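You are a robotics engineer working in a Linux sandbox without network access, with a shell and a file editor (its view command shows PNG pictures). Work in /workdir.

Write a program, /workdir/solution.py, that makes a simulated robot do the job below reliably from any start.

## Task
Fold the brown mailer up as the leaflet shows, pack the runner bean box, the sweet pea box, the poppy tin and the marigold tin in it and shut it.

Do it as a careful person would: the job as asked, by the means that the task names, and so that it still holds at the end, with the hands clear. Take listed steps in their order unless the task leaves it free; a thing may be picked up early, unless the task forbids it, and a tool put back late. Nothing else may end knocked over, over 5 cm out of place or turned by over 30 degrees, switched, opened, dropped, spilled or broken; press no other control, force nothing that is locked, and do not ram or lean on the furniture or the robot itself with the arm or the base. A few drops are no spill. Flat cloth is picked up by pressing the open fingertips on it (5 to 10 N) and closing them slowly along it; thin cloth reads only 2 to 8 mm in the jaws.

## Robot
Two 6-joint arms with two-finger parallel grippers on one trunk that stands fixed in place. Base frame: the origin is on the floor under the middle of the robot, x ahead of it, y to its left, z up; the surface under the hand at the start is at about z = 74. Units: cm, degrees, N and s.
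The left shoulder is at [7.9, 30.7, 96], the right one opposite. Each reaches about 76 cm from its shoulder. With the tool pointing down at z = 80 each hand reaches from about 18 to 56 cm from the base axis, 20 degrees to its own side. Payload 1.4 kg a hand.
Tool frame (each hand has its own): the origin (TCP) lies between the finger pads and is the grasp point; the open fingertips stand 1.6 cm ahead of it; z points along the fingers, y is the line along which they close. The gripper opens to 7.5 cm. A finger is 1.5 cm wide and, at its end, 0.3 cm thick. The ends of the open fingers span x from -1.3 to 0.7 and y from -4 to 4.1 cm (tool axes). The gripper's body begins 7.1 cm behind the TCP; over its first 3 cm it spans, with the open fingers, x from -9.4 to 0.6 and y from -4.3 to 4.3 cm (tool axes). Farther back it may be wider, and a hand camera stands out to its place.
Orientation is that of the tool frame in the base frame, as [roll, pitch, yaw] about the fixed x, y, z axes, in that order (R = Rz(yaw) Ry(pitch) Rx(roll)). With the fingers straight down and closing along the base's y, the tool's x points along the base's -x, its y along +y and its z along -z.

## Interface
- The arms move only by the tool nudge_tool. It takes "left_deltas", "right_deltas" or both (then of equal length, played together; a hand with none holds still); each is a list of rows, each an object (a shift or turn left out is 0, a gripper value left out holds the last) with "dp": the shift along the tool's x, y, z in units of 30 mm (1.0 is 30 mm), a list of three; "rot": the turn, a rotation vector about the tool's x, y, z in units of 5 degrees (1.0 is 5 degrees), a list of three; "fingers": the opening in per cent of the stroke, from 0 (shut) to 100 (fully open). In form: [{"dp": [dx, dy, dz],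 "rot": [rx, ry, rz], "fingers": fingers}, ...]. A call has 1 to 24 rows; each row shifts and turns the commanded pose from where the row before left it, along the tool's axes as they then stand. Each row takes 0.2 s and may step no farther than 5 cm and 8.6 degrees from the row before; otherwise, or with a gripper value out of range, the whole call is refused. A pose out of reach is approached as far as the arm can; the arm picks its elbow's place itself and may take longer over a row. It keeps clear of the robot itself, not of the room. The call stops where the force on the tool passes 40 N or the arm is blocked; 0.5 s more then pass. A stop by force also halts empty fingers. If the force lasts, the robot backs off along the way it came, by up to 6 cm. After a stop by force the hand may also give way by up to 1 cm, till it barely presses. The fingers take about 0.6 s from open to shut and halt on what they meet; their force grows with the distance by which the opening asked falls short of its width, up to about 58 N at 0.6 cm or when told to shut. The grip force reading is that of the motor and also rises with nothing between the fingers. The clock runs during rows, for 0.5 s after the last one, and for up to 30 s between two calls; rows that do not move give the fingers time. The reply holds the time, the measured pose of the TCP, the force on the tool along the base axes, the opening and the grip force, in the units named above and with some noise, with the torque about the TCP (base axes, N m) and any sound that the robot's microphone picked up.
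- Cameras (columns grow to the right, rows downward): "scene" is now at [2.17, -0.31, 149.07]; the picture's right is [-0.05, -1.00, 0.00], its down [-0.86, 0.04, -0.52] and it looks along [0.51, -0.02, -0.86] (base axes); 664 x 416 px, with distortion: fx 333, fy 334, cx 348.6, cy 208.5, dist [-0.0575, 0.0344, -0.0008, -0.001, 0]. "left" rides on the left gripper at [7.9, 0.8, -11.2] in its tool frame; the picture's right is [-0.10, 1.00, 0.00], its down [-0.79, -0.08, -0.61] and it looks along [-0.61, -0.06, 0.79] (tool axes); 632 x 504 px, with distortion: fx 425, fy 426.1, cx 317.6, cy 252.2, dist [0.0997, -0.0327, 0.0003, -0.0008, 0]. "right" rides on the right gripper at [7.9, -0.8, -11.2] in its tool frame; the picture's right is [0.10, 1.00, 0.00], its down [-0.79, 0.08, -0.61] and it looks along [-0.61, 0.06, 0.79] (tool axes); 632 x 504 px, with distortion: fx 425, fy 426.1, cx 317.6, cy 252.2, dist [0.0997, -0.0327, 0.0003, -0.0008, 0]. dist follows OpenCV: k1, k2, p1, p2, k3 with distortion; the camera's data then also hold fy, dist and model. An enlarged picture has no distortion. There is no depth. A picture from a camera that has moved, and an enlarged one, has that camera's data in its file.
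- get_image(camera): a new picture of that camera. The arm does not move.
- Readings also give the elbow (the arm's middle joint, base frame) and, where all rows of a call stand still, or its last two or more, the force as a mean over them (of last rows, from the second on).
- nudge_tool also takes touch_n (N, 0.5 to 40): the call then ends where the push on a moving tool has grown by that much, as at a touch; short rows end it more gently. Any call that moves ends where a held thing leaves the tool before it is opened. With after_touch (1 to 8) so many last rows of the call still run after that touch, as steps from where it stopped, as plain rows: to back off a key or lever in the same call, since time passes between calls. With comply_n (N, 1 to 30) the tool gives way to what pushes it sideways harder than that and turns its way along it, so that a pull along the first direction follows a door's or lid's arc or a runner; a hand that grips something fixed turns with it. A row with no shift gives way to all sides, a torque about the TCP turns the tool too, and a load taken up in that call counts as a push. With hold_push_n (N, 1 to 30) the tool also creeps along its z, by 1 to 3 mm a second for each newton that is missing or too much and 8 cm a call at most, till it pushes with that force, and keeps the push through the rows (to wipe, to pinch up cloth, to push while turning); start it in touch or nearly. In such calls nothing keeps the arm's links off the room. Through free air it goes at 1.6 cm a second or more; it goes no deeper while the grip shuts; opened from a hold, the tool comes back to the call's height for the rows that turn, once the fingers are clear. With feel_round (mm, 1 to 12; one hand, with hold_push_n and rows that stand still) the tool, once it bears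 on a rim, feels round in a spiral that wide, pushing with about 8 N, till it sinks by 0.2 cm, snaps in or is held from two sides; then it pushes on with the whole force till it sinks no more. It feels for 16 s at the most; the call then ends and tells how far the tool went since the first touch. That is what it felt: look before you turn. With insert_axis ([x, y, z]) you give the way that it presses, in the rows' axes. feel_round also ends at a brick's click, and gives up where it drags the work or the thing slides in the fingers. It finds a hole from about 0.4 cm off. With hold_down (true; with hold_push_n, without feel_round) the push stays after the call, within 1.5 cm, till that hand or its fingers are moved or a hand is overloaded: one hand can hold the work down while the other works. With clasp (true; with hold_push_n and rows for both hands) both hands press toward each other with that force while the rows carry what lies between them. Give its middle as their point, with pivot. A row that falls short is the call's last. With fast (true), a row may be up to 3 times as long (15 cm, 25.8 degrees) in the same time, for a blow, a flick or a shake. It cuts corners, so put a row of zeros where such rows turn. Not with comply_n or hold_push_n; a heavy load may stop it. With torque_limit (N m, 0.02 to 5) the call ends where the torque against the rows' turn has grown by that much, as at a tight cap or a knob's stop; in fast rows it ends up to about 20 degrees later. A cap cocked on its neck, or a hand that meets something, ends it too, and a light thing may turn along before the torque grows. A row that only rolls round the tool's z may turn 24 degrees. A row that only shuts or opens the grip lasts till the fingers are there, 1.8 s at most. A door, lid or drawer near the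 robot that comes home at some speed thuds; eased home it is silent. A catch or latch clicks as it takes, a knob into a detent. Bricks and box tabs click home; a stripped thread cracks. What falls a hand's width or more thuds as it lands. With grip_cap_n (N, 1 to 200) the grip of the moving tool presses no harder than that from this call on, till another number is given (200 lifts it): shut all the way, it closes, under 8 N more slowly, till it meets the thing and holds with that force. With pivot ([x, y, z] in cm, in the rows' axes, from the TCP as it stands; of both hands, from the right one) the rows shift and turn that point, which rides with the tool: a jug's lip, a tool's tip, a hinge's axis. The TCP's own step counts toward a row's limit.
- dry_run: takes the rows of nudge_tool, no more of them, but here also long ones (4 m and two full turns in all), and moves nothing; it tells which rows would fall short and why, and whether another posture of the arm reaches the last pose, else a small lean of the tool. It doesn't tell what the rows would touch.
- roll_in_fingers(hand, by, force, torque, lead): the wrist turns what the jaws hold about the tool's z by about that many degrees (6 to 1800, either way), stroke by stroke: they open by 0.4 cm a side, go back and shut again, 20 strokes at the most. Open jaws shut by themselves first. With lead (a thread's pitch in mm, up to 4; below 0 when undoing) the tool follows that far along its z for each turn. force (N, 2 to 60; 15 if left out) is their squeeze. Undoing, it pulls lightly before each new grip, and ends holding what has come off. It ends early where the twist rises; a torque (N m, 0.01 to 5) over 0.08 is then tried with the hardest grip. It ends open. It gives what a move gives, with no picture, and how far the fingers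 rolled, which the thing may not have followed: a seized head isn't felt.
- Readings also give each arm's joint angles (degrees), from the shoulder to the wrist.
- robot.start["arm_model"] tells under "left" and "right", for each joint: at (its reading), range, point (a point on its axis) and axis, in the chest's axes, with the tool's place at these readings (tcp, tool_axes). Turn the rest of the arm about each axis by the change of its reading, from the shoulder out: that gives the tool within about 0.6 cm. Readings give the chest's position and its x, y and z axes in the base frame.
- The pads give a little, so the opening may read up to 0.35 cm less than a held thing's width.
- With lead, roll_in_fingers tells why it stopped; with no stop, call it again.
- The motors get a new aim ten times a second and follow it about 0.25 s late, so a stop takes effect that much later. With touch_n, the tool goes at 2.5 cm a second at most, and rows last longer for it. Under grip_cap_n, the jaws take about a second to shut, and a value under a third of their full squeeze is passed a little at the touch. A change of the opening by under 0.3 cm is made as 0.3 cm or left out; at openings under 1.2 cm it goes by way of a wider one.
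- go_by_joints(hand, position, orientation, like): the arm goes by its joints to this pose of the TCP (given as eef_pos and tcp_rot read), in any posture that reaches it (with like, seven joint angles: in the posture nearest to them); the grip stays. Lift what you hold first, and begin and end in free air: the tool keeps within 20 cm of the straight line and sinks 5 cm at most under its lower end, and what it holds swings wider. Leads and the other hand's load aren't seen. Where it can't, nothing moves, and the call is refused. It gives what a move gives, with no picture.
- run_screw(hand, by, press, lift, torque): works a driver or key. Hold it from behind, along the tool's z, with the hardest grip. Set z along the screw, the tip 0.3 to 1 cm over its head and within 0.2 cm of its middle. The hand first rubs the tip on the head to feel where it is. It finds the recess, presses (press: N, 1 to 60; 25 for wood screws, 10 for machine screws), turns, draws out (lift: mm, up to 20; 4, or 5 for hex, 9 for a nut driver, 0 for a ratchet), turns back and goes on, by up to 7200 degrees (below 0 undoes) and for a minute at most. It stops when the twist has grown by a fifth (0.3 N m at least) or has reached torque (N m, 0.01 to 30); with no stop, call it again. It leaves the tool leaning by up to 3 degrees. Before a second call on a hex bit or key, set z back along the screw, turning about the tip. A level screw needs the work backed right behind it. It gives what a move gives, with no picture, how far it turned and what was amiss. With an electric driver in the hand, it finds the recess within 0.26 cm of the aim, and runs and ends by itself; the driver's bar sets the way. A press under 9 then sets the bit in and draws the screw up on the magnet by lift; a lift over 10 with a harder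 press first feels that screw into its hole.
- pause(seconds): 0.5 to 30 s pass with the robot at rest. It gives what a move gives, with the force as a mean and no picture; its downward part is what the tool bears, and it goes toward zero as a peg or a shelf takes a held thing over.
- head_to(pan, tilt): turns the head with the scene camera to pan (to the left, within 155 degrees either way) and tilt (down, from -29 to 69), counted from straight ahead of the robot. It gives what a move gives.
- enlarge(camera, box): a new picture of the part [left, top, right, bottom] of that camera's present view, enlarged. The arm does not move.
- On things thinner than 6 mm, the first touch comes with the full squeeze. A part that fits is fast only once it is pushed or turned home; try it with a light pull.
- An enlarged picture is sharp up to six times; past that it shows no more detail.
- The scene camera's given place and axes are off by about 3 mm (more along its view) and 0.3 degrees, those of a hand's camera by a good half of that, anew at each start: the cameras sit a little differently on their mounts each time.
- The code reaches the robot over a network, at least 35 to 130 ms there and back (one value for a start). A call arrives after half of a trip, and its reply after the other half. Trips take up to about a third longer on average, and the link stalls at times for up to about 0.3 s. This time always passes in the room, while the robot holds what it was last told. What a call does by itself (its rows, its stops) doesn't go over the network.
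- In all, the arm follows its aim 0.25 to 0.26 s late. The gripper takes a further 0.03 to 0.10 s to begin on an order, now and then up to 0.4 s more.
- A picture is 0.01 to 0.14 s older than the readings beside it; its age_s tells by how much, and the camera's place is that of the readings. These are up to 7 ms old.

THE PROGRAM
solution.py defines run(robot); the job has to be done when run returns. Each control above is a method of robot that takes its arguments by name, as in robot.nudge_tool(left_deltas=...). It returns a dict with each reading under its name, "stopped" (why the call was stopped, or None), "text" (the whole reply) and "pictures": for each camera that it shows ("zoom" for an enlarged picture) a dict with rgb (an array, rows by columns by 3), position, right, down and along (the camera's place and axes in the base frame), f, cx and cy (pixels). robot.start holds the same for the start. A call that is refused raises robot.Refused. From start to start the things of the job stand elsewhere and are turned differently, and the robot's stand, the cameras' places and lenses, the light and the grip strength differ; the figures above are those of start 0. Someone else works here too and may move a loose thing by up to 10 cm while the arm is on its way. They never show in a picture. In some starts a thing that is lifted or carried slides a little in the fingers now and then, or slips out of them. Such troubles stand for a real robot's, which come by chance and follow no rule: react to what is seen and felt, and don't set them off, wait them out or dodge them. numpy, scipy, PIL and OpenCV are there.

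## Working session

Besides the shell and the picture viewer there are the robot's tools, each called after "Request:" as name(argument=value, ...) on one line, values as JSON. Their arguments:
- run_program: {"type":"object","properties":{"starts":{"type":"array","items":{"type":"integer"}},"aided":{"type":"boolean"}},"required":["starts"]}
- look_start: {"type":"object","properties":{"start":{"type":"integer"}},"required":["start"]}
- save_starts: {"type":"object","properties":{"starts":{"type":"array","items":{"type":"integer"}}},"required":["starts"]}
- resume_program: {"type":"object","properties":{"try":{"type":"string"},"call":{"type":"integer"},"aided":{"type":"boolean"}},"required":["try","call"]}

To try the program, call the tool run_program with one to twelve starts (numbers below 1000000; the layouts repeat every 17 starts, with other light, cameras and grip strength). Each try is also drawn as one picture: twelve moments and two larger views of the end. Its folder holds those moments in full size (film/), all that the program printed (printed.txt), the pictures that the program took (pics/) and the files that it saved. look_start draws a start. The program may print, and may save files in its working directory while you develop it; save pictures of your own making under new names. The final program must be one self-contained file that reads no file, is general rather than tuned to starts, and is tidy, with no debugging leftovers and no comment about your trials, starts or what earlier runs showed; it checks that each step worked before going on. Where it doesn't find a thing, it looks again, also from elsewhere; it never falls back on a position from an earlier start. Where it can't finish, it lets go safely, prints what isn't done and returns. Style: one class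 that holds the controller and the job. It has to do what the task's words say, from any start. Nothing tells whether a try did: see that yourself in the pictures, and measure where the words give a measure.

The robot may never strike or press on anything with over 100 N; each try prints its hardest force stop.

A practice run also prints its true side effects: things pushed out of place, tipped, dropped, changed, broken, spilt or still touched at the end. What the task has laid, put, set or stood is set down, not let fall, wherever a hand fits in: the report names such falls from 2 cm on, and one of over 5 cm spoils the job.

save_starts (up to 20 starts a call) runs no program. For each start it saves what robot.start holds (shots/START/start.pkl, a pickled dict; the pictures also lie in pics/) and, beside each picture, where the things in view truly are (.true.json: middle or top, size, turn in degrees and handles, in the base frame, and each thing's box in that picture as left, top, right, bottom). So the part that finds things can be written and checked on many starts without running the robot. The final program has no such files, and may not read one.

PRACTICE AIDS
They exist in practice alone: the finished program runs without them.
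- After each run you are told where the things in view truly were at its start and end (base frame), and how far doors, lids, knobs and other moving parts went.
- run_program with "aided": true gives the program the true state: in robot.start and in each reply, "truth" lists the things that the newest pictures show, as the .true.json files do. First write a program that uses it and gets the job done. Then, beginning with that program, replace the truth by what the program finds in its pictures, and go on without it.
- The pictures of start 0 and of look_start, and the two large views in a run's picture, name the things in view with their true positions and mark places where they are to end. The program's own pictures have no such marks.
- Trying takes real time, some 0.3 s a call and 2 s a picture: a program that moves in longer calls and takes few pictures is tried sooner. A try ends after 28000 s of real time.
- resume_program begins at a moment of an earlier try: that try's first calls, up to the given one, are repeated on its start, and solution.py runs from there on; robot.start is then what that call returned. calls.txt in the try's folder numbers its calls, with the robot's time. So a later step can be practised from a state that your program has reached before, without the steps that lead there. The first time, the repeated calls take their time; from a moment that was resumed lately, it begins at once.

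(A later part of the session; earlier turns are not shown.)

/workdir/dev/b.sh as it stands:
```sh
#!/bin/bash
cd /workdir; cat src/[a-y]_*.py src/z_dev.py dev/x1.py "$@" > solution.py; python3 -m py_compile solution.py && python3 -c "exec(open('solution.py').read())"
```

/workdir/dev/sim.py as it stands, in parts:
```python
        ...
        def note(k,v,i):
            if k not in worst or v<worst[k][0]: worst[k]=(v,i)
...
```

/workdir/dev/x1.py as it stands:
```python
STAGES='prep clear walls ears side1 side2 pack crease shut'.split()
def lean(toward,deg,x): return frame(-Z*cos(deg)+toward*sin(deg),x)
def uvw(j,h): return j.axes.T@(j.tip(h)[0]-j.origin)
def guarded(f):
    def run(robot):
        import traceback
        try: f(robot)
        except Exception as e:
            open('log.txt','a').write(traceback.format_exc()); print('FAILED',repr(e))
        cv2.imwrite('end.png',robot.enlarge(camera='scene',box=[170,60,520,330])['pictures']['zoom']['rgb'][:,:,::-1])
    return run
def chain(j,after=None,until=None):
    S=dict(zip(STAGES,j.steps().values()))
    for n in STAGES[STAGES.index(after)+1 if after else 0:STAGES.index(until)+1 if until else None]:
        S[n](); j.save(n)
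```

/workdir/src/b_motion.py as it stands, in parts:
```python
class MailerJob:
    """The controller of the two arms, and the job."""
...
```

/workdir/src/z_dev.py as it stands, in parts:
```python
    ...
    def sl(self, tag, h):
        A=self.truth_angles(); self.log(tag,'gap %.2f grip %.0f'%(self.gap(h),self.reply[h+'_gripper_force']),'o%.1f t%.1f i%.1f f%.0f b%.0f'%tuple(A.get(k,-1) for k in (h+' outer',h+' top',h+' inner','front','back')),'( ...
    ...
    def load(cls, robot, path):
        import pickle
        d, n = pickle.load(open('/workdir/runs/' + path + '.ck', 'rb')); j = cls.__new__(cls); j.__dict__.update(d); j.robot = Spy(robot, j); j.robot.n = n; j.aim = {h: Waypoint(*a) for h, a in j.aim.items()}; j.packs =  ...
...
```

Request:
run_program(starts=[17,1,10,12,14,15,16,11], aided=true)

```text
start 17: the program ran to its end; ended at 710 s after 275 calls; force stops 1, the hardest at 40 N; side effects: none; picture: runs/078_start17/film.png
truly, at the start (base frame, cm): brown mailer middle [55.4, -15.8, 74.1], turned 89.0 degrees; runner bean box middle [48.2, 15.4, 75.0], turned -145.0 degrees; brown mailer inside top [55.0, -15.8, 74.3], turned 89.0 degrees; sweet pea box middle [37.2, 35.2, 74.9], turned -101.0 degrees; poppy tin middle [38.3, -37.8, 74.8], turned -77.0 degrees; marigold tin middle [47.8, -45.8, 74.8], turned -144.0 degrees; brown mailer tuck flap middle [30.4, -15.3, 74.1], turned to -0.0 degrees (shut 90.0, open 0.0); brown mailer left lid wing middle [38.1, -26.5, 74.1], turned to 0.0 degrees (shut 90.0, open 0.0); brown mailer lid middle [38.5, -15.5, 74.1], turned to -0.0 degrees (shut 90.0, open 0.0); brown mailer left back ear middle [46.7, -27.9, 74.1], turned to 0.0 degrees (shut 90.0, open 0.0); brown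 mailer back wall middle [46.8, -15.6, 74.1], turned to -0.0 degrees (shut 90.0, open 0.0); brown mailer right lid wing middle [38.6, -4.4, 74.1], turned to 0.0 degrees (shut 90.0, open 0.0); brown mailer left outer wall middle [55.1, -28.8, 74.1], turned to -0.0 degrees (shut 90.0, open 0.0); brown mailer right back ear middle [47.3, -3.4, 74.1], turned to 0.0 degrees (shut 90.0, open 0.0); brown mailer left wall top middle [55.1, -32.1, 74.1], turned to 0.0 degrees (shut 90.0, open 0.0); brown mailer left inner wall middle [55.0, -35.2, 74.1], turned to 0.0 degrees (shut 90.0, open 0.0)
truly, at the end (base frame, cm): brown mailer middle [40.7, 1.2, 74.1], turned -92.0 degrees; runner bean box middle [52.0, 49.7, 75.0], turned -156.0 degrees; brown mailer inside top [41.1, 1.2, 74.3], turned -92.0 degrees; sweet pea box middle [40.0, 41.6, 74.9], turned -161.0 degrees; poppy tin middle [35.9, -52.1, 74.8], turned -37.0 degrees; marigold tin middle [47.8, -45.8, 74.8], turned -144.0 degrees; brown mailer left inner wall middle [41.4, 20.6, 74.2], turned to -0.0 degrees (shut 90.0, open 0.0); brown mailer left wall top middle [41.3, 17.4, 74.2], turned to 0.0 degrees (shut 90.0, open 0.0); brown mailer right inner wall middle [40.2, -10.5, 81.1], turned to 75.6 degrees (shut 90.0, open 0.0); brown mailer left lid wing middle [47.9, 12.0, 85.5], turned to 0.7 degrees (shut 90.0, open 0.0); brown mailer left outer wall middle [41.2, 14.2, 74.2], turned to 0.5 degrees (shut 90.0, open 0.0); brown mailer left front ear middle [37.6, 10.5, 77.1], turned to 102.4 degrees (shut 90.0, open 0.0); brown mailer right lid wing middle [47.1, -10.2, 85.5], turned to -1.4 degrees (shut 90.0, open 0.0); brown mailer right outer wall middle [40.2, -10.7, 76.4], turned to 51.7 degrees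 (shut 90.0, open 0.0); brown mailer right front ear middle [36.9, -8.4, 77.1], turned to 90.4 degrees (shut 90.0, open 0.0); brown mailer left back ear middle [44.5, 10.6, 77.1], turned to 93.7 degrees (shut 90.0, open 0.0)
truly, parts that move: brown mailer tuck flap turns from 90 (shut) to 0 (open) degrees: -0 at the start, -0 to 1.2 on the way, 1.1 at the end; brown mailer left lid wing turns from 90 (shut) to 0 (open) degrees: 0 at the start, 0 to 1.3 on the way, 0.7 at the end; brown mailer lid turns from 90 (shut) to 0 (open) degrees: -0 at the start, -1.2 to 1.6 on the way, -1.2 at the end; brown mailer left back ear turns from 90 (shut) to 0 (open) degrees: 0 at the start, -18.7 to 157 on the way, 93.7 at the end; brown mailer back wall turns from 90 (shut) to 0 (open) degrees: -0 at the start, -0 to 144.3 on the way, 84.5 at the end; brown mailer right lid wing turns from 90 (shut) to 0 (open) degrees: 0 at the start, -3 to 0.2 on the way, -1.4 at the end; brown mailer left outer wall turns from 90 (shut) to 0 (open) degrees: -0 at the start, -0.1 to 2.5 on the way, 0.5 at the end; brown mailer right back ear turns from 90 (shut) to 0 (open) degrees: 0 at the start, -7.4 to 157.6 on the way, 121.6 at the end
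Looking again: a move was cut short.
Looking again: the side wall is not between the fingers.
Looking again: the side wall is not between the fingers.
Looking again: the side wall is not between the fingers.
FAILED Unfinished('the card does not stay as it should')

start 1: the program ran to its end; ended at 268 s after 130 calls; force stops 0; side effects: none; picture: runs/078_start1/film.png
truly, at the start (base frame, cm): brown mailer middle [47.0, 2.0, 74.1], turned 14.0 degrees; runner bean box middle [57.6, 47.5, 75.0], turned 133.0 degrees; brown mailer inside top [46.9, 2.4, 74.3], turned 14.0 degrees; sweet pea box middle [44.0, 52.1, 74.9], turned -102.0 degrees; poppy tin middle [45.6, -21.2, 74.8], turned 118.0 degrees; marigold tin middle [64.3, -13.4, 74.8], turned -31.0 degrees; brown mailer left lid wing middle [32.2, 16.0, 74.1], turned to 0.0 degrees (shut 90.0, open 0.0); brown mailer left back ear middle [33.1, 7.3, 74.1], turned to 0.0 degrees (shut 90.0, open 0.0); brown mailer lid middle [43.0, 18.5, 74.1], turned to -0.0 degrees (shut 90.0, open 0.0); brown mailer tuck flap middle [41.1, 26.3, 74.1], turned to -0.0 degrees (shut 90.0, open 0.0); brown mailer back wall middle [45.0, 10.3, 74.1], turned to -0.0 degrees (shut 90.0, open 0.0); brown mailer left outer wall middle [34.3, -1.0, 74.1], turned to -0.0 degrees (shut 90.0, open 0.0); brown mailer left wall top middle [31.2, -1.8, 74.1], turned to -0.0 degrees (shut 90.0, open 0.0); brown mailer left inner wall middle [28.1, -2.5, 74.1], turned to -0.0 degrees (shut 90.0, open 0.0); brown mailer right lid wing middle [53.8, 21.1, 74.1], turned to 0.0 degrees (shut 90.0, open 0.0); brown mailer left front ear middle [37.1, -9.0, 74.1], turned to -0.0 degrees (shut 90.0, open 0.0)
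truly, at the end (base frame, cm): brown mailer middle [42.5, 2.5, 74.2], turned 8.0 degrees; runner bean box middle [57.6, 47.5, 75.0], turned 133.0 degrees; brown mailer inside top [42.4, 2.9, 74.3], turned 8.0 degrees; sweet pea box middle [44.0, 52.1, 74.9], turned -102.0 degrees; poppy tin middle [38.0, -39.1, 74.8], turned 164.0 degrees; marigold tin middle [52.3, -39.0, 74.8], turned -11.0 degrees; brown mailer tuck flap middle [41.4, 9.9, 93.4], turned to 1.2 degrees (shut 90.0, open 0.0); brown mailer left lid wing middle [30.6, 7.6, 85.5], turned to 0.1 degrees (shut 90.0, open 0.0); brown mailer lid middle [41.5, 9.2, 85.4], turned to 1.0 degrees (shut 90.0, open 0.0); brown mailer left back ear middle [29.5, 6.9, 76.9], turned to -7.6 degrees (shut 90.0, open 0.0)
truly, parts that move: brown mailer left lid wing turns from 90 (shut) to 0 (open) degrees: 0 at the start, 0 to 0.1 on the way, 0.1 at the end; brown mailer left back ear turns from 90 (shut) to 0 (open) degrees: 0 at the start, -19.1 to 0.1 on the way, -7.6 at the end; brown mailer lid turns from 90 (shut) to 0 (open) degrees: -0 at the start, -0.3 to 1.5 on the way, 1 at the end; brown mailer tuck flap turns from 90 (shut) to 0 (open) degrees: -0 at the start, -0 to 1.2 on the way, 1.2 at the end; brown mailer back wall turns from 90 (shut) to 0 (open) degrees: -0 at the start, -0 to 144.4 on the way, 83.7 at the end; brown mailer left outer wall turns from 90 (shut) to 0 (open) degrees: -0 at the start, -0 to 2.4 on the way, -0 at the end; brown mailer left wall top turns from 90 (shut) to 0 (open) degrees: -0 at the start, -0 to -0 on the way, -0 at the end; brown mailer left inner wall turns from 90 (shut) to 0 (open) degrees: -0 at the start, -0 to -0 on the way, 0 at the end
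FAILED Unfinished('the front wall is out of reach')

start 10: the program ran to its end; ended at 654 s after 269 calls; force stops 2, the hardest at 40 N; side effects: seed mailer right side is still touched; seed mailer right inner is still touched; seed mailer left inner is still touched; picture: runs/078_start10/film.png
truly, at the start (base frame, cm): brown mailer middle [45.4, 3.2, 74.1], turned 100.0 degrees; runner bean box middle [41.2, 34.9, 75.0], turned 108.0 degrees; brown mailer inside top [45.0, 3.1, 74.3], turned 100.0 degrees; sweet pea box middle [55.4, 42.5, 74.9], turned -108.0 degrees; poppy tin middle [33.5, -25.6, 74.8], turned -87.0 degrees; marigold tin middle [54.7, -25.0, 74.8], turned 164.0 degrees; brown mailer right back ear middle [35.0, 13.8, 74.1], turned to 0.0 degrees (shut 90.0, open 0.0); brown mailer right inner wall middle [42.1, 22.3, 74.1], turned to 0.0 degrees (shut 90.0, open 0.0); brown mailer left lid wing middle [30.5, -10.6, 74.1], turned to 0.0 degrees (shut 90.0, open 0.0); brown mailer right wall top middle [42.6, 19.2, 74.1], turned to 0.0 degrees (shut 90.0, open 0.0); brown mailer right outer wall middle [43.2, 16.0, 74.1], turned to -0.0 degrees (shut 90.0, open 0.0); brown mailer lid middle [28.7, 0.3, 74.1], turned to -0.0 degrees (shut 90.0, open 0.0); brown mailer right lid wing middle [26.7, 11.2, 74.1], turned to 0.0 degrees (shut 90.0, open 0.0); brown mailer tuck flap middle [20.8, -1.0, 74.1], turned to -0.0 degrees (shut 90.0, open 0.0); brown mailer left back ear middle [39.1, -10.3, 74.1], turned to 0.0 degrees (shut 90.0, open 0.0); brown mailer back wall middle [36.9, 1.7, 74.1], turned to -0.0 degrees (shut 90.0, open 0.0)
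truly, at the end (base frame, cm): brown mailer middle [21.7, -39.7, 86.9], turned -80.0 degrees; runner bean box middle [51.4, 52.6, 75.0], turned -154.0 degrees; sweet pea box middle [38.0, 49.3, 74.9], turned -150.0 degrees; marigold tin middle [51.5, -43.1, 74.8], turned 164.0 degrees; brown mailer right wall top middle [28.2, -45.7, 94.9], turned to 62.1 degrees (shut 90.0, open 0.0); brown mailer right front ear middle [23.8, -45.2, 96.0], turned to 88.5 degrees (shut 90.0, open 0.0); brown mailer right outer wall middle [25.7, -47.0, 93.7], turned to 84.1 degrees (shut 90.0, open 0.0); brown mailer right inner wall middle [26.6, -44.2, 92.9], turned to 68.2 degrees (shut 90.0, open 0.0); brown mailer right lid wing middle [36.5, -46.7, 92.4], turned to 0.6 degrees (shut 90.0, open 0.0); brown mailer front wall middle [20.8, -36.2, 92.4], turned to 84.1 degrees (shut 90.0, open 0.0); brown mailer back wall middle [27.4, -40.7, 83.7], turned to 84.0 degrees (shut 90.0, open 0.0); brown mailer lid middle [34.7, -37.6, 86.4], turned to 0.0 degrees (shut 90.0, open 0.0); brown mailer tuck flap middle [41.7, -34.6, 89.0], turned to 0.9 degrees (shut 90.0, open 0.0); brown mailer left front ear middle [20.8, -29.1, 85.4], turned to 90.5 degrees (shut 90.0, open 0.0); brown mailer left back ear middle [24.6, -31.7, 80.3], turned to 91.5 degrees (shut 90.0, open 0.0); brown mailer left lid wing middle [33.1, -28.4, 80.4], turned to 0.9 degrees (shut 90.0, open 0.0)
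truly, parts that move: brown mailer right back ear turns from 90 (shut) to 0 (open) degrees: 0 at the start, -19.6 to 152.6 on the way, 88.5 at the end; brown mailer right inner wall turns from 90 (shut) to 0 (open) degrees: 0 at the start, 0 to 110.3 on the way, 68.2 at the end; brown mailer left lid wing turns from 90 (shut) to 0 (open) degrees: 0 at the start, 0 to 0.9 on the way, 0.9 at the end; brown mailer right wall top turns from 90 (shut) to 0 (open) degrees: 0 at the start, 0 to 97 on the way, 62.1 at the end; brown mailer right outer wall turns from 90 (shut) to 0 (open) degrees: -0 at the start, -0 to 90.5 on the way, 84.1 at the end; brown mailer lid turns from 90 (shut) to 0 (open) degrees: -0 at the start, -0.3 to 1.3 on the way, 0 at the end; brown mailer right lid wing turns from 90 (shut) to 0 (open) degrees: 0 at the start, 0 to 0.6 on the way, 0.6 at the end; brown mailer tuck flap turns from 90 (shut) to 0 (open) degrees: -0 at the start, -0 to 1.2 on the way, 0.9 at the end
Looking again: a move was cut short.
Looking again: a move was cut short.
Looking again: a move was cut short.
Looking again: a move was cut short.
Looking again: a move was cut short.
Looking again: a move was cut short.
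FAILED Unfinished('the card does not stay as it should')

start 12: the program ran to its end; ended at 768 s after 314 calls; force stops 2, the hardest at 40 N; side effects: none; picture: runs/078_start12/film.png
truly, at the start (base frame, cm): brown mailer middle [40.6, 2.8, 74.1], turned -98.0 degrees; runner bean box middle [59.9, 25.6, 75.0], turned 107.0 degrees; brown mailer inside top [41.0, 2.8, 74.3], turned -98.0 degrees; sweet pea box middle [39.5, 33.7, 74.9], turned 64.0 degrees; poppy tin middle [44.2, -25.5, 74.8], turned -159.0 degrees; marigold tin middle [57.8, -24.0, 74.8], turned -19.0 degrees; brown mailer left wall top middle [42.9, 18.9, 74.1], turned to 0.0 degrees (shut 90.0, open 0.0); brown mailer left inner wall middle [43.3, 22.1, 74.1], turned to 0.0 degrees (shut 90.0, open 0.0); brown mailer left front ear middle [34.0, 16.1, 74.1], turned to -0.0 degrees (shut 90.0, open 0.0); brown mailer left outer wall middle [42.4, 15.7, 74.1], turned to -0.0 degrees (shut 90.0, open 0.0); brown mailer right front ear middle [30.5, -8.1, 74.1], turned to -0.0 degrees (shut 90.0, open 0.0); brown mailer right outer wall middle [38.7, -10.0, 74.1], turned to -0.0 degrees (shut 90.0, open 0.0); brown mailer right wall top middle [38.3, -13.2, 74.1], turned to 0.0 degrees (shut 90.0, open 0.0); brown mailer right inner wall middle [37.8, -16.4, 74.1], turned to 0.0 degrees (shut 90.0, open 0.0); brown mailer left back ear middle [50.6, 13.8, 74.1], turned to 0.0 degrees (shut 90.0, open 0.0); brown mailer front wall middle [32.1, 4.0, 74.1], turned to 0.0 degrees (shut 90.0, open 0.0)
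truly, at the end (base frame, cm): brown mailer middle [37.2, 7.2, 74.1], turned -101.0 degrees; runner bean box middle [52.1, 54.8, 75.0], turned -152.0 degrees; brown mailer inside top [37.6, 7.1, 74.3], turned -101.0 degrees; sweet pea box middle [40.3, 47.2, 74.9], turned 27.0 degrees; poppy tin middle [37.5, -42.6, 74.8], turned 158.0 degrees; marigold tin middle [51.4, -42.9, 74.8], turned -16.0 degrees; brown mailer left wall top middle [39.8, 20.8, 78.9], turned to 37.9 degrees (shut 90.0, open 0.0); brown mailer left inner wall middle [39.3, 18.4, 80.8], turned to 59.4 degrees (shut 90.0, open 0.0); brown mailer left front ear middle [35.9, 17.5, 76.9], turned to 86.6 degrees (shut 90.0, open 0.0); brown mailer left lid wing middle [45.2, 16.9, 85.5], turned to -1.5 degrees (shut 90.0, open 0.0); brown mailer left outer wall middle [39.4, 18.9, 76.4], turned to 49.8 degrees (shut 90.0, open 0.0); brown mailer left back ear middle [42.1, 16.0, 77.0], turned to 93.6 degrees (shut 90.0, open 0.0); brown mailer front wall middle [31.6, 8.2, 77.0], turned to 89.9 degrees (shut 90.0, open 0.0); brown mailer tuck flap middle [43.4, 6.0, 93.5], turned to 1.0 degrees (shut 90.0, open 0.0)
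truly, parts that move: brown mailer left wall top turns from 90 (shut) to 0 (open) degrees: 0 at the start, 0 to 98.9 on the way, 37.9 at the end; brown mailer left inner wall turns from 90 (shut) to 0 (open) degrees: 0 at the start, 0 to 102.9 on the way, 59.4 at the end; brown mailer left front ear turns from 90 (shut) to 0 (open) degrees: -0 at the start, -20.4 to 172 on the way, 86.6 at the end; brown mailer left outer wall turns from 90 (shut) to 0 (open) degrees: -0 at the start, -0.1 to 90.5 on the way, 49.8 at the end; brown mailer right front ear turns from 90 (shut) to 0 (open) degrees: -0 at the start, -18.1 to 167.2 on the way, 89.5 at the end; brown mailer right outer wall turns from 90 (shut) to 0 (open) degrees: -0 at the start, -0 to 90.7 on the way, 89.6 at the end; brown mailer right wall top turns from 90 (shut) to 0 (open) degrees: 0 at the start, 0 to 98.2 on the way, 82.9 at the end; brown mailer right inner wall turns from 90 (shut) to 0 (open) degrees: 0 at the start, 0 to 110 on the way, 96.3 at the end
Looking again: a move was cut short.
Looking again: a move was cut short.
Looking again: the side wall is not between the fingers.
Looking again: the side wall is not between the fingers.
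Looking again: the side wall is not between the fingers.
Looking again: the side wall is not between the fingers.
FAILED Unfinished('the card does not stay as it should')

start 14: the program ran to its end; ended at 946 s after 396 calls; force stops 0; side effects: none; picture: runs/078_start14/film.png
truly, at the start (base frame, cm): brown mailer middle [41.6, -19.6, 74.1], turned 13.0 degrees; runner bean box middle [59.2, 8.7, 75.0], turned -46.0 degrees; brown mailer inside top [41.5, -19.2, 74.3], turned 13.0 degrees; sweet pea box middle [47.4, 26.3, 74.9], turned 68.0 degrees; poppy tin middle [43.5, -49.5, 74.8], turned 111.0 degrees; marigold tin middle [37.0, -38.8, 74.8], turned -14.0 degrees; brown mailer left front ear middle [31.5, -30.5, 74.1], turned to -0.0 degrees (shut 90.0, open 0.0); brown mailer left outer wall middle [28.9, -22.5, 74.1], turned to -0.0 degrees (shut 90.0, open 0.0); brown mailer left wall top middle [25.8, -23.2, 74.1], turned to -0.0 degrees (shut 90.0, open 0.0); brown mailer front wall middle [43.5, -27.9, 74.1], turned to 0.0 degrees (shut 90.0, open 0.0); brown mailer left inner wall middle [22.7, -23.9, 74.1], turned to -0.0 degrees (shut 90.0, open 0.0); brown mailer left back ear middle [27.8, -14.1, 74.1], turned to 0.0 degrees (shut 90.0, open 0.0); brown mailer back wall middle [39.7, -11.3, 74.1], turned to -0.0 degrees (shut 90.0, open 0.0); brown mailer right front ear middle [55.4, -25.2, 74.1], turned to -0.0 degrees (shut 90.0, open 0.0); brown mailer left lid wing middle [27.1, -5.4, 74.1], turned to 0.0 degrees (shut 90.0, open 0.0); brown mailer right outer wall middle [54.3, -16.8, 74.1], turned to -0.0 degrees (shut 90.0, open 0.0)
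truly, at the end (base frame, cm): sweet pea box middle [41.9, -6.4, 75.2], turned -1.0 degrees; drain plate middle [39.0, 76.5, 74.9], turned -90.0 degrees; brown mailer right wall top middle [41.6, -13.2, 80.0], turned to 82.3 degrees (shut 90.0, open 0.0); brown mailer right outer wall middle [41.6, -13.5, 77.1], turned to 89.6 degrees (shut 90.0, open 0.0); brown mailer right inner wall middle [41.6, -12.8, 77.2], turned to 96.9 degrees (shut 90.0, open 0.0)
truly, parts that move: brown mailer left front ear turns from 90 (shut) to 0 (open) degrees: -0 at the start, -12.7 to 164.7 on the way, 89.5 at the end; brown mailer left outer wall turns from 90 (shut) to 0 (open) degrees: -0 at the start, -0 to 90.7 on the way, 89.6 at the end; brown mailer left wall top turns from 90 (shut) to 0 (open) degrees: -0 at the start, -3.3 to 99 on the way, 82.5 at the end; brown mailer front wall turns from 90 (shut) to 0 (open) degrees: 0 at the start, 0 to 142.4 on the way, 89.3 at the end; brown mailer left inner wall turns from 90 (shut) to 0 (open) degrees: -0 at the start, -1.4 to 109.4 on the way, 96.7 at the end; brown mailer left back ear turns from 90 (shut) to 0 (open) degrees: 0 at the start, -21.7 to 163.9 on the way, 89.5 at the end; brown mailer back wall turns from 90 (shut) to 0 (open) degrees: -0 at the start, -0 to 145.4 on the way, 91 at the end; brown mailer right front ear turns from 90 (shut) to 0 (open) degrees: -0 at the start, -11.2 to 160.8 on the way, 89.5 at the end

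start 15: the program ran to its end; ended at 894 s after 358 calls; force stops 0; side effects: none; picture: runs/078_start15/film.png
truly, at the start (base frame, cm): brown mailer middle [40.2, 15.1, 74.1], turned 88.0 degrees; runner bean box middle [34.6, 54.4, 75.0], turned -53.0 degrees; brown mailer inside top [39.8, 15.2, 74.3], turned 88.0 degrees; sweet pea box middle [27.8, 43.8, 74.9], turned 92.0 degrees; poppy tin middle [30.3, -23.5, 74.8], turned -115.0 degrees; marigold tin middle [57.7, -15.3, 74.8], turned 98.0 degrees; brown mailer right inner wall middle [40.8, 34.6, 74.1], turned to 0.0 degrees (shut 90.0, open 0.0); brown mailer left back ear middle [31.5, 3.2, 74.1], turned to 0.0 degrees (shut 90.0, open 0.0); brown mailer right wall top middle [40.7, 31.4, 74.1], turned to 0.0 degrees (shut 90.0, open 0.0); brown mailer left lid wing middle [22.9, 4.6, 74.1], turned to 0.0 degrees (shut 90.0, open 0.0); brown mailer right back ear middle [32.2, 27.6, 74.1], turned to 0.0 degrees (shut 90.0, open 0.0); brown mailer right outer wall middle [40.6, 28.1, 74.1], turned to -0.0 degrees (shut 90.0, open 0.0); brown mailer left inner wall middle [39.7, -4.3, 74.1], turned to 0.0 degrees (shut 90.0, open 0.0); brown mailer left wall top middle [39.8, -1.1, 74.1], turned to 0.0 degrees (shut 90.0, open 0.0); brown mailer left outer wall middle [39.9, 2.2, 74.1], turned to -0.0 degrees (shut 90.0, open 0.0); brown mailer right lid wing middle [23.5, 26.7, 74.1], turned to 0.0 degrees (shut 90.0, open 0.0)
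truly, at the end (base frame, cm): sweet pea box middle [41.6, 0.7, 75.2], turned 2.0 degrees; brown mailer left wall top middle [40.8, 13.6, 80.0], turned to 82.6 degrees (shut 90.0, open 0.0); brown mailer left outer wall middle [40.8, 13.9, 77.1], turned to 89.6 degrees (shut 90.0, open 0.0); brown mailer left inner wall middle [40.8, 13.2, 77.2], turned to 96.7 degrees (shut 90.0, open 0.0)
truly, parts that move: brown mailer right inner wall turns from 90 (shut) to 0 (open) degrees: 0 at the start, 0 to 103.8 on the way, 96.4 at the end; brown mailer left back ear turns from 90 (shut) to 0 (open) degrees: 0 at the start, -13.9 to 160.6 on the way, 89.5 at the end; brown mailer right wall top turns from 90 (shut) to 0 (open) degrees: 0 at the start, 0 to 97.7 on the way, 82.8 at the end; brown mailer left lid wing turns from 90 (shut) to 0 (open) degrees: 0 at the start, 0 to 166.6 on the way, 97.9 at the end; brown mailer right back ear turns from 90 (shut) to 0 (open) degrees: 0 at the start, -0.8 to 155.2 on the way, 89.5 at the end; brown mailer right outer wall turns from 90 (shut) to 0 (open) degrees: -0 at the start, -0 to 90.7 on the way, 89.6 at the end; brown mailer left inner wall turns from 90 (shut) to 0 (open) degrees: 0 at the start, 0 to 108.4 on the way, 96.7 at the end; brown mailer left wall top turns from 90 (shut) to 0 (open) degrees: 0 at the start, 0 to 98.9 on the way, 82.6 at the end

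start 16: the program ran to its end; ended at 935 s after 384 calls; force stops 0; side effects: none; picture: runs/078_start16/film.png
truly, at the start (base frame, cm): brown mailer middle [41.5, 8.9, 74.1], turned 59.0 degrees; runner bean box middle [64.0, 35.4, 75.0], turned 46.0 degrees; brown mailer inside top [41.1, 9.1, 74.3], turned 59.0 degrees; sweet pea box middle [45.1, 36.9, 74.9], turned -119.0 degrees; poppy tin middle [53.7, -19.9, 74.8], turned -43.0 degrees; marigold tin middle [32.1, -18.4, 74.8], turned 1.0 degrees; brown mailer left inner wall middle [31.6, -7.8, 74.1], turned to 0.0 degrees (shut 90.0, open 0.0); brown mailer left wall top middle [33.2, -5.1, 74.1], turned to 0.0 degrees (shut 90.0, open 0.0); brown mailer left outer wall middle [34.9, -2.3, 74.1], turned to -0.0 degrees (shut 90.0, open 0.0); brown mailer left front ear middle [42.5, -5.9, 74.1], turned to -0.0 degrees (shut 90.0, open 0.0); brown mailer left back ear middle [28.0, 2.6, 74.1], turned to 0.0 degrees (shut 90.0, open 0.0); brown mailer left lid wing middle [21.2, 8.0, 74.1], turned to 0.0 degrees (shut 90.0, open 0.0); brown mailer front wall middle [48.8, 4.6, 74.1], turned to 0.0 degrees (shut 90.0, open 0.0); brown mailer back wall middle [34.1, 13.2, 74.1], turned to -0.0 degrees (shut 90.0, open 0.0); brown mailer lid middle [26.9, 17.5, 74.1], turned to -0.0 degrees (shut 90.0, open 0.0); brown mailer right lid wing middle [32.4, 27.1, 74.1], turned to 0.0 degrees (shut 90.0, open 0.0)
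truly, at the end (base frame, cm): sweet pea box middle [40.8, 1.1, 75.2], turned -179.0 degrees; brown mailer left wall top middle [40.0, 13.8, 80.0], turned to 83.3 degrees (shut 90.0, open 0.0); brown mailer left outer wall middle [39.9, 14.2, 77.1], turned to 89.6 degrees (shut 90.0, open 0.0); brown mailer left inner wall middle [40.0, 13.5, 77.2], turned to 96.0 degrees (shut 90.0, open 0.0)
truly, parts that move: brown mailer left inner wall turns from 90 (shut) to 0 (open) degrees: 0 at the start, 0 to 110.6 on the way, 96 at the end; brown mailer left wall top turns from 90 (shut) to 0 (open) degrees: 0 at the start, 0 to 98.7 on the way, 83.3 at the end; brown mailer left outer wall turns from 90 (shut) to 0 (open) degrees: -0 at the start, -0 to 90.6 on the way, 89.6 at the end; brown mailer left front ear turns from 90 (shut) to 0 (open) degrees: -0 at the start, -25.5 to 170.4 on the way, 89.5 at the end; brown mailer left back ear turns from 90 (shut) to 0 (open) degrees: 0 at the start, -12.9 to 158.6 on the way, 89.5 at the end; brown mailer left lid wing turns from 90 (shut) to 0 (open) degrees: 0 at the start, 0 to 166.2 on the way, 97.5 at the end; brown mailer front wall turns from 90 (shut) to 0 (open) degrees: 0 at the start, 0 to 147.1 on the way, 89.2 at the end; brown mailer back wall turns from 90 (shut) to 0 (open) degrees: -0 at the start, -0 to 142.2 on the way, 91.3 at the end

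start 11: the program ran to its end; ended at 1003 s after 425 calls; force stops 0; side effects: none; picture: runs/078_start11/film.png
truly, at the start (base frame, cm): brown mailer middle [55.2, -15.1, 74.1], turned 109.0 degrees; brown mailer inside top [54.8, -15.3, 74.3], turned 109.0 degrees; sweet pea box middle [40.6, 11.4, 74.9], turned 163.0 degrees; poppy tin middle [64.3, -47.7, 74.8], turned 128.0 degrees; marigold tin middle [50.9, -40.0, 74.8], turned -94.0 degrees; brown mailer right lid wing middle [35.4, -10.3, 74.1], turned to 0.0 degrees (shut 90.0, open 0.0); brown mailer right back ear middle [43.2, -6.3, 74.1], turned to 0.0 degrees (shut 90.0, open 0.0); brown mailer right inner wall middle [48.8, 3.2, 74.1], turned to 0.0 degrees (shut 90.0, open 0.0); brown mailer right wall top middle [49.8, 0.2, 74.1], turned to 0.0 degrees (shut 90.0, open 0.0); brown mailer right outer wall middle [50.9, -2.9, 74.1], turned to -0.0 degrees (shut 90.0, open 0.0); brown mailer lid middle [39.1, -20.7, 74.1], turned to -0.0 degrees (shut 90.0, open 0.0); brown mailer tuck flap middle [31.6, -23.3, 74.1], turned to -0.0 degrees (shut 90.0, open 0.0); brown mailer back wall middle [47.1, -17.9, 74.1], turned to -0.0 degrees (shut 90.0, open 0.0); brown mailer right front ear middle [59.1, -0.8, 74.1], turned to -0.0 degrees (shut 90.0, open 0.0); brown mailer left lid wing middle [42.7, -31.2, 74.1], turned to 0.0 degrees (shut 90.0, open 0.0); brown mailer left back ear middle [51.2, -29.5, 74.1], turned to 0.0 degrees (shut 90.0, open 0.0)
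truly, at the end (base frame, cm): brown mailer middle [41.7, -3.7, 74.1], turned -88.0 degrees; sweet pea box middle [42.2, -6.5, 75.2], turned 180.0 degrees; brown mailer right wall top middle [42.0, -13.4, 80.0], turned to 81.1 degrees (shut 90.0, open 0.0); brown mailer right outer wall middle [42.1, -13.8, 77.1], turned to 89.6 degrees (shut 90.0, open 0.0); brown mailer right inner wall middle [42.0, -13.0, 77.2], turned to 98.1 degrees (shut 90.0, open 0.0); drain plate middle [49.0, 76.5, 74.9], turned -90.0 degrees
truly, parts that move: brown mailer right lid wing turns from 90 (shut) to 0 (open) degrees: 0 at the start, 0 to 165 on the way, 98.8 at the end; brown mailer right back ear turns from 90 (shut) to 0 (open) degrees: 0 at the start, -18.4 to 151.7 on the way, 89.5 at the end; brown mailer right inner wall turns from 90 (shut) to 0 (open) degrees: 0 at the start, 0 to 111.5 on the way, 98.1 at the end; brown mailer right wall top turns from 90 (shut) to 0 (open) degrees: 0 at the start, 0 to 91.3 on the way, 81.1 at the end; brown mailer right outer wall turns from 90 (shut) to 0 (open) degrees: -0 at the start, -0 to 90.6 on the way, 89.6 at the end; brown mailer lid turns from 90 (shut) to 0 (open) degrees: -0 at the start, -6.9 to 91.3 on the way, 91.3 at the end; brown mailer tuck flap turns from 90 (shut) to 0 (open) degrees: -0 at the start, -0 to 116.4 on the way, 88.2 at the end; brown mailer back wall turns from 90 (shut) to 0 (open) degrees: -0 at the start, -0 to 144.2 on the way, 91.2 at the end
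```

```bash
cd /workdir; L(){ sed -n "/CHECKPOINT $2/,\$p" runs/078_start$1/log.txt | grep -v '^  \|Traceback' | cut -c1-175 | head -$3; }; echo 17; L 17 ears 34; echo 10; L 10 ears 26
```

```text
17
[470/172] CHECKPOINT ears 078_start17 call 172
[487/176] !! ['stopped in row 4 (left hand): the force on the tool passed its limit at 40 N (the readings are from after the ']
[487/176] INTERRUPTED a move was cut short
[495/181] LOOK7 40.8 -1.3/-89 front:70 back:85 lfe:104 lbe:93 rfe:106 rbe:93 mis 0.000 | err -0.0 -0.2/-0 
[523/190] square {lbe:94 bw:85 rbe:94 rfe:102 fw:88 lfe:103} box 0.1 0.1 0.1/-1
[533/194] lift 8 lag -0.20 {lbe:94 bw:85 rbe:94 riw:34 rwt:15 rfe:102 fw:88 lfe:103} r(18.5 -0.2 4.7) F(7 -0 4) box 0.1 0.1 0.1/-1
[538/196] ramp {lbe:94 bw:85 rbe:94 riw:12 rfe:102 fw:88 lfe:103} r(23.8 -0.0 1.0) F(-0 -2 2) box 0.1 0.1 0.1/-1
[544/198] up {lbe:94 bw:85 rbe:96 riw:26 rwt:13 row:91 rfe:102 fw:88 lfe:103} r(11.7 -0.4 7.0) F(2 3 -1) box 0.1 0.1 0.1/-1
[546/199] over {lbe:94 bw:85 rbe:94 riw:33 rwt:86 row:91 rfe:102 fw:88 lfe:103} r(9.9 -0.0 3.8) F(-1 2 2) box 0.1 0.1 0.1/-1
[547/200] gap 4.6 gap 4.39 grip 2 o90.5 t97.0 i35.9 f88 b86 (7.8 -0.1 2.9) Fz 3 
[548/201] gap 3.2 gap 3.00 grip 2 o90.5 t98.2 i55.9 f88 b86 (8.5 0.0 1.9) Fz 4 
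[550/202] !! ['stopped in row 2 (right hand): the held thing left the tool; the commanded pose is now the measured one']
[552/203] gap 2.3 gap 2.32 grip 2 o90.2 t80.1 i85.8 f87 b85 (9.1 -0.2 0.9) Fz 4 
[556/206] pinched gap 0.86 grip 43 o90.3 t69.1 i111.0 f87 b85 (9.8 -0.2 0.9) Fz -5 
[557/207]   down 9 gap 0.86 grip 43 o90.3 t69.0 i111.0 f87 b85 (9.9 -0.3 0.9) Fz 6 
[558/208]   down 14 gap 0.86 grip 43 o90.2 t69.0 i111.0 f87 b85 (9.9 -0.3 0.9) Fz 12 
[559/209]   down 19 gap 0.86 grip 43 o90.2 t69.1 i111.0 f87 b85 (10.0 -0.3 0.9) Fz 18 
[566/213] pinched gap 0.86 grip 36 o90.3 t68.7 i111.3 f86 b85 (9.7 -0.5 1.5) Fz 0 
[567/214]   down 9 gap 0.86 grip 37 o90.3 t68.7 i111.3 f86 b85 (9.8 -0.6 1.5) Fz 10 
[568/215]   down 14 gap 0.86 grip 36 o90.3 t68.7 i111.3 f86 b85 (9.9 -0.6 1.5) Fz 16 
[569/216]   down 19 gap 0.86 grip 36 o90.3 t68.8 i111.3 f86 b85 (10.0 -0.7 1.5) Fz 22 
[576/220] pinched gap 0.87 grip 28 o90.3 t68.8 i111.2 f86 b85 (9.7 -0.6 1.5) Fz 0 
[577/221]   down 9 gap 0.87 grip 27 o90.3 t68.8 i111.2 f86 b85 (9.8 -0.6 1.5) Fz 9 
[578/222]   down 14 gap 0.87 grip 28 o90.3 t68.9 i111.1 f86 b85 (9.9 -0.7 1.5) Fz 17 
[579/223]   down 19 gap 0.87 grip 27 o90.3 t69.0 i111.0 f86 b85 (9.9 -0.7 1.5) Fz 22 
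[592/231] LOOK8 40.8 -1.6/-89 front:86 back:84 lfe:104 lbe:92 rfe:90 rbe:90 ro:51 rt:85 ri:26 mis 0.000 | err -0.1 -0.2/-0 ri:65 rt:51
[612/235] up {lbe:94 bw:91 rlw:-2 rbe:133 riw:64 rwt:52 row:73 rfe:90 fw:86 lfe:102} r(10.3 -0.1 3.9) F(2 -2 3) box 0.1 0.2 0.1/0
[614/236] over {lbe:94 bw:92 rbe:137 riw:66 rwt:50 row:75 rfe:90 fw:86 lfe:102} r(9.9 -0.1 4.8) F(5 -3 11) box 0.1 0.2 0.1/0
[616/237] gap 4.6 gap 4.90 grip 16 o81.4 t7.6 i106.8 f86 b92 (8.4 -0.0 5.5) Fz 16 
[617/238] gap 3.2 gap 4.31 grip 58 o82.9 t2.7 i111.2 f86 b92 (8.5 0.0 5.5) Fz 28 
[618/239] gap 2.3 gap 4.07 grip 49 o83.7 t1.6 i112.0 f86 b92 (8.6 0.0 5.4) Fz 30 
[622/242] pinched gap 3.74 grip 7 o85.3 t5.5 i107.9 f86 b92 (8.6 0.1 5.6) Fz 19 
[622/242] INTERRUPTED the side wall is not between the fingers
[632/246] LOOK9 40.8 -1.1/-90 front:84 back:86 lfe:104 lbe:93 rfe:88 rbe:89 ro:48 rt:84 ri:12 mis 0.000 | err -0.1 -0.1/0 ri:67 rt:29
10
[514/211] CHECKPOINT ears 078_start10 call 211
[540/220] square {rbe:91 lbe:92 bw:86 rfe:97 fw:85 lfe:102} box -0.1 -0.3 0.1/0
[549/224] lift 8 lag -0.12 {rbe:91 riw:34 rwt:16 lbe:92 bw:86 rfe:97 fw:85 lfe:102} r(18.3 -0.3 4.9) F(6 2 4) box -0.1 -0.3 0.1/0
[554/226] ramp {rbe:91 riw:12 rwt:3 lbe:92 bw:86 rfe:97 fw:85 lfe:102} r(23.9 0.1 1.0) F(-0 0 1) box -0.1 -0.3 0.1/0
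[559/228] up {rbe:92 riw:24 rwt:13 row:90 lbe:92 bw:86 rfe:97 fw:85 lfe:102} r(11.7 -0.4 7.3) F(2 -2 2) box -0.1 -0.3 0.1/0
[562/229] over {rbe:91 riw:33 rwt:91 row:90 lbe:92 bw:86 rfe:95 fw:85 lfe:102} r(10.0 -0.4 3.6) F(0 -1 3) box -0.1 -0.3 0.1/0
[563/230] gap 4.6 gap 4.64 grip 2 o90.4 t95.8 i35.4 f86 b86 (7.7 -0.3 3.0) Fz 4 
[565/231] gap 3.2 gap 3.19 grip 1 o90.3 t97.0 i55.5 f86 b86 (8.4 -0.2 1.8) Fz 3 
[566/232] gap 2.3 gap 2.35 grip 10 o90.1 t89.7 i72.2 f85 b86 (8.8 -0.2 1.8) Fz 8 
[567/233] !! ['stopped in row 2 (left hand): the force on the tool passed its limit at 40 N (the readings are from after the ']
[567/233] INTERRUPTED a move was cut short
[576/238] LOOK7 24.4 18.4/-100 front:85 back:199 lfe:103 lbe:94 rfe:90 rbe:90 rt:86 ri:93 mis 0.000 | err -56.0 -8.3/-21 ri:80 rt:68 ro:87 back:84 lfe:90 tilt 54
[583/239] !! ["left hand out of reach, approached as far as the arm can: row 9 (row 9: the arm would meet the robot's body; s"]
[583/239] INTERRUPTED a move was cut short
[590/244] LOOK8 6.2 9.7/-87 front:85 back:198 lfe:103 lbe:94 rfe:89 rbe:90 rt:50 ri:14 mis 0.000 | err -48.4 -12.2/-8 ri:71 rt:64 ro:85 back:84 lfe:90 tilt 72
[601/246] !! ["left hand out of reach, approached as far as the arm can: row 1 (row 1: the arm would meet the robot's body; s"]
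[601/246] INTERRUPTED a move was cut short
[602/247] !! ["left hand out of reach, approached as far as the arm can: row 4 (row 4: the arm would meet the robot's body; s"]
[610/252] LOOK9 5.3 10.0/-90 front:91 back:194 lfe:103 lbe:94 rfe:89 rbe:90 rw:7 ro:52 rt:49 ri:50 mis 0.000 | err -48.3 -16.1/-10 ri:71 rt:64 ro:85 rw:1 back:84 front:84 lfe:
[621/254] !! ["left hand out of reach, approached as far as the arm can: row 2 (row 2: the arm would meet the robot's body; s"]
[621/254] INTERRUPTED a move was cut short
[623/255] !! ["left hand out of reach, approached as far as the arm can: row 4 (row 4: the arm would meet the robot's body; s"]
[631/260] LOOK10 5.3 10.0/-90 front:92 back:194 lfe:105 lbe:94 rfe:89 rbe:90 rw:8 ro:54 rt:48 ri:50 mis 0.000 | err -48.9 -16.7/-10 ri:70 rt:63 ro:85 rw:1 back:84 front:84 til
[641/262] !! ["left hand out of reach, approached as far as the arm can: row 2 (row 2: the arm would meet the robot's body; s"]
[641/262] INTERRUPTED a move was cut short
[642/263] !! ["left hand out of reach, approached as far as the arm can: row 4 (row 4: the arm would meet the robot's body; s"]
```

```bash
cd /workdir; L(){ sed -n "/CHECKPOINT $2/,\$p" runs/078_start$1/log.txt | grep -v '^  \|Traceback' | cut -c1-175 | head -$3; }; echo 12; L 12 side1 32; echo 1; L 1 clear 14; for s in 17 10 12; do grep -v 'angles\|elbow\|moment\|rot\|chest\|head\|^time' runs/078_start$s/stops.txt | cut -c1-420 | head -12; done
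```

```text
12
[572/236] CHECKPOINT side1 078_start12 call 236
[594/242] lift 8 lag -0.09 {lwt:15 liw:39 lfe:103} l(-18.0 -0.2 5.0) F(-5 1 4) box 0.4 0.1 0.1/0
[599/244] ramp {lwt:2 liw:16 lfe:103} l(-23.8 0.2 0.9) F(-1 1 0) box 0.4 0.1 0.1/0
[605/246] up {lwt:12 liw:29 lfe:103 low:90 lbe:94} l(-11.5 -0.4 7.2) F(-2 -1 0) box 0.4 0.1 0.1/0
[607/247] over {lwt:79 liw:40 lfe:107 low:90 lbe:94} l(-9.6 -0.3 3.9) F(0 -0 3) box 0.4 0.1 0.1/0
[608/248] gap 4.6 gap 4.37 grip 1 o90.5 t95.6 i38.7 f89 b88 (-7.7 -0.3 2.9) Fz 2 
[609/249] gap 3.2 gap 3.12 grip 2 o90.5 t98.9 i54.8 f89 b88 (-8.4 -0.2 1.8) Fz 4 
[610/250] gap 2.3 gap 2.32 grip 18 o90.5 t87.8 i74.3 f89 b88 (-8.7 -0.2 1.7) Fz 7 
[611/251] !! ['stopped in row 1 (right hand): the force on the tool passed its limit at 40 N (the readings are from after the']
[611/251] INTERRUPTED a move was cut short
[622/257] LOOK8 37.3 7.4/-100 front:89 back:90 lfe:90 lbe:90 lo:48 lt:83 li:16 mis 0.000 | err -0.3 0.0/1 lt:51 li:50
[641/261] up {lwt:57 liw:60 lfe:89 low:67 lbe:110} l(-10.2 -0.2 4.2) F(-2 -3 5) box 0.3 -0.0 0.1/-1
[643/262] over {lwt:45 liw:72 lfe:89 low:74 lbe:128} l(-9.4 -0.2 4.6) F(-4 -1 10) box 0.3 -0.0 0.1/-1
[644/263] gap 4.6 gap 5.55 grip 45 o73.0 t16.1 i102.5 f90 b90 (-8.9 -0.0 3.8) Fz 10 
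[646/264] gap 3.2 gap 5.55 grip 45 o72.1 t16.9 i102.6 f90 b90 (-9.1 -0.0 3.6) Fz 22 
[647/265] gap 2.3 gap 5.55 grip 45 o72.0 t16.7 i102.8 f90 b90 (-9.2 0.0 3.6) Fz 26 
[651/268] pinched gap 5.66 grip 7 o69.6 t28.0 i91.7 f90 b90 (-9.3 0.1 3.4) Fz 10 
[651/268] INTERRUPTED the side wall is not between the fingers
[659/271] LOOK9 37.2 7.3/-100 front:89 back:90 lfe:88 lbe:88 lo:49 lt:49 li:46 mis 0.000 | err -0.3 -0.1/-0 lt:34 li:59
[676/275] up {lwt:45 liw:60 lfe:88 low:51 lbe:88 llw:-2} l(-9.9 0.3 4.4) F(-0 0 0) box 0.3 0.1 0.1/0
[679/276] over {lwt:45 liw:60 lfe:88 low:51 lbe:88 llw:-2} l(-10.3 -1.1 3.1) F(-1 -0 1) box 0.3 0.1 0.1/0
[680/277] gap 4.6 gap 5.59 grip 49 o72.3 t14.6 i85.9 f90 b88 (-9.0 -1.0 3.0) Fz 5 
[681/278] gap 3.2 gap 5.59 grip 48 o55.1 t34.1 i86.2 f90 b88 (-10.6 -1.0 2.1) Fz 13 
[682/279] gap 2.3 gap 5.59 grip 48 o54.7 t34.3 i86.1 f90 b88 (-10.7 -1.0 2.1) Fz 17 
[686/282] pinched gap 5.66 grip 6 o52.7 t39.1 i81.6 f90 b88 (-10.7 -1.0 2.1) Fz 5 
[686/282] INTERRUPTED the side wall is not between the fingers
[694/285] LOOK10 37.2 7.3/-100 front:89 back:90 lfe:90 lbe:88 lo:48 lt:51 li:46 mis 0.000 | err -0.3 0.0/1 lt:36 li:59
[712/289] up {lwt:51 liw:67 lfe:88 low:66 lbe:107} l(-10.0 -0.3 4.2) F(-2 1 1) box 0.3 -0.0 0.1/-1
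[715/290] over {lwt:44 liw:60 lfe:88 low:51 lbe:94} l(-10.3 -1.2 2.9) F(-0 2 -0) box 0.3 -0.0 0.1/-1
[716/291] gap 4.6 gap 5.55 grip 48 o72.4 t13.5 i84.9 f90 b89 (-8.9 -1.2 2.9) Fz 6 
[717/292] gap 3.2 gap 5.55 grip 48 o57.1 t31.5 i85.2 f90 b89 (-10.4 -1.2 2.1) Fz 10 
[718/293] gap 2.3 gap 5.55 grip 47 o53.2 t35.6 i85.2 f90 b89 (-10.7 -1.2 1.8) Fz 16 
1
[111/84] CHECKPOINT clear 078_start1 call 84
[111/84] slide 6.6 -> 1.8 [array([ 9.1, 22.7]), array([-11.4,  11.9])] 8 [0, 0, 0, 28]
[131/92] slide 6.1 -> 2.8 [array([ 9.1, 22.7]), array([-15.6,  -6.4])] 9 [0, 0, 0, 0]
[147/99] slide 4.3 -> 3.0 [array([11.4, 11.9]), array([-15.6,  -6.4])] 4 [15, 0, 15, 0]
[179/112] lift 12 lag 0.03 {bw:29 low:2 fw:8} r(-3.3 -4.4 9.4) F(-4 -11 2) box 0.1 0.9 2.9/-0 tilt 29
[181/113] rocked {bw:6} box 0.2 0.2 0.7/-0 tilt 6
[184/114] ramp {bw:6} r(-2.8 -13.2 0.9) F(-1 0 2) box 0.2 0.2 0.7/-0 tilt 6
[195/119] front over {bw:6 lfe:-11 fw:140 rfe:-11} r(-2.7 -3.3 2.0) F(-3 -5 13) box 0.2 0.2 0.1/-0
[200/120] ramp {bw:7 lfe:-12 fw:142 rfe:-12} l(-3.0 29.6 0.8) F(-2 0 0) box 0.2 0.2 0.1/-0
[206/122] back over {lbe:-2 bw:138 lfe:-13 fw:143 rfe:-12} l(-3.3 1.8 4.1) F(-1 5 6) r(-2.6 -3.2 1.9) F(-1 -4 13) box 0.2 0.2 0.1/-0
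[207/125] pressed {lbe:-19 bw:144 lfe:-14 fw:143} l(-3.2 1.6 3.8) F(1 6 7) r(-2.7 -3.2 2.0) F(-2 -8 11) box 0.2 0.2 0.1/-0
[263/129] LOOK1 42.6 1.4/8 front:110 back:78 mis 0.007 | err -0.1 -1.1/0 
<run_path>.Unfinished: the front wall is out of reach
call 176
left_eef_pos: [39.28, -0.81, 75.82]
left_ft_force: [0.3, -1.0, -0.6]
left_finger_gap: 0.0
left_gripper_force: 42.7
right_eef_pos: [50.35, -11.43, 77.98]
right_ft_force: [-1.5, 0.8, -0.2]
right_finger_gap: 0.0
right_gripper_force: 44.4
right joints allow a turn about the tool's z of: [110.0, -130.0]
stops so far: 1, the hardest at 40 N
stopped in row 4 (left hand): the force on the tool passed its limit at 40 N (the readings are from after the stop); the commanded pose is now the measured one
call 164
left_eef_pos: [35.09, 16.56, 74.66]
left_ft_force: [0.5, 0.1, -0.1]
left_finger_gap: 0.0
left_gripper_force: 45.8
right_eef_pos: [34.27, 4.62, 76.65]
right_ft_force: [1.7, 0.5, -0.6]
right_finger_gap: 0.0
right_gripper_force: 39.7
right joints allow a turn about the tool's z of: [70.0, -170.0]
stops so far: 1, the hardest at 40 N
stopped in row 6 (right hand): the force on the tool passed its limit at 40 N (the readings are from after the stop); the commanded pose is now the measured one
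call 197
left_eef_pos: [39.04, 3.67, 75.79]
left_ft_force: [0.1, 0.0, 0.6]
left_finger_gap: 0.0
left_gripper_force: 0.0
right_eef_pos: [48.13, -5.51, 78.16]
right_ft_force: [-2.6, 0.7, 0.6]
right_finger_gap: 0.0
right_gripper_force: 40.3
right joints allow a turn about the tool's z of: [100.0, -140.0]
stops so far: 1, the hardest at 40 N
stopped in row 4 (left hand): the force on the tool passed its limit at 40 N (the readings are from after the stop); the commanded pose is now the measured one
```

```bash
cd /workdir; sed -n '203,208p' runs/078_start17/calls.txt | cut -c1-200; cat > dev/e37.py <<'E'
@guarded
def run(robot):
    j=MailerJob.load(robot,'078_start17/ears'); j.reply=robot.start; j.note(robot.start)
    def f(g,n=3,**o):
        t=j.reply['time']; j.reply=j.robot.nudge_tool(right_deltas=[{'fingers':g/7.5*100}]*n,**o); j.sl('%s x%d %s %.1fs %s'%(g,n,o,j.reply['time']-t,j.reply['stopped']),'right')
    f(0,grip_cap_n=200); f(0,grip_cap_n=4); f(0,grip_cap_n=10); f(0,12,grip_cap_n=4); f(0,1,grip_cap_n=4)
    f(1.2); f(0,grip_cap_n=10)
    f(0,grip_cap_n=200); f(.9);f(.9)
    f(0,grip_cap_n=200); f(.8);f(.8)
    f(0,grip_cap_n=200); f(1.0);f(1.0); f(0,grip_cap_n=12)
    f(0,grip_cap_n=200); f(0,1,grip_cap_n=4);  f(0,grip_cap_n=200); f(0,1,grip_cap_n=10)
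    f(1.5); f(0,grip_cap_n=16); f(1.5); f(0,grip_cap_n=25); f(0,grip_cap_n=5)
E
dev/b.sh dev/e37.py
```

```text
203 551.6 s nudge_tool
204 553.2 s nudge_tool
205 554.5 s nudge_tool
206 555.7 s nudge_tool
207 556.9 s nudge_tool
208 557.9 s nudge_tool
```

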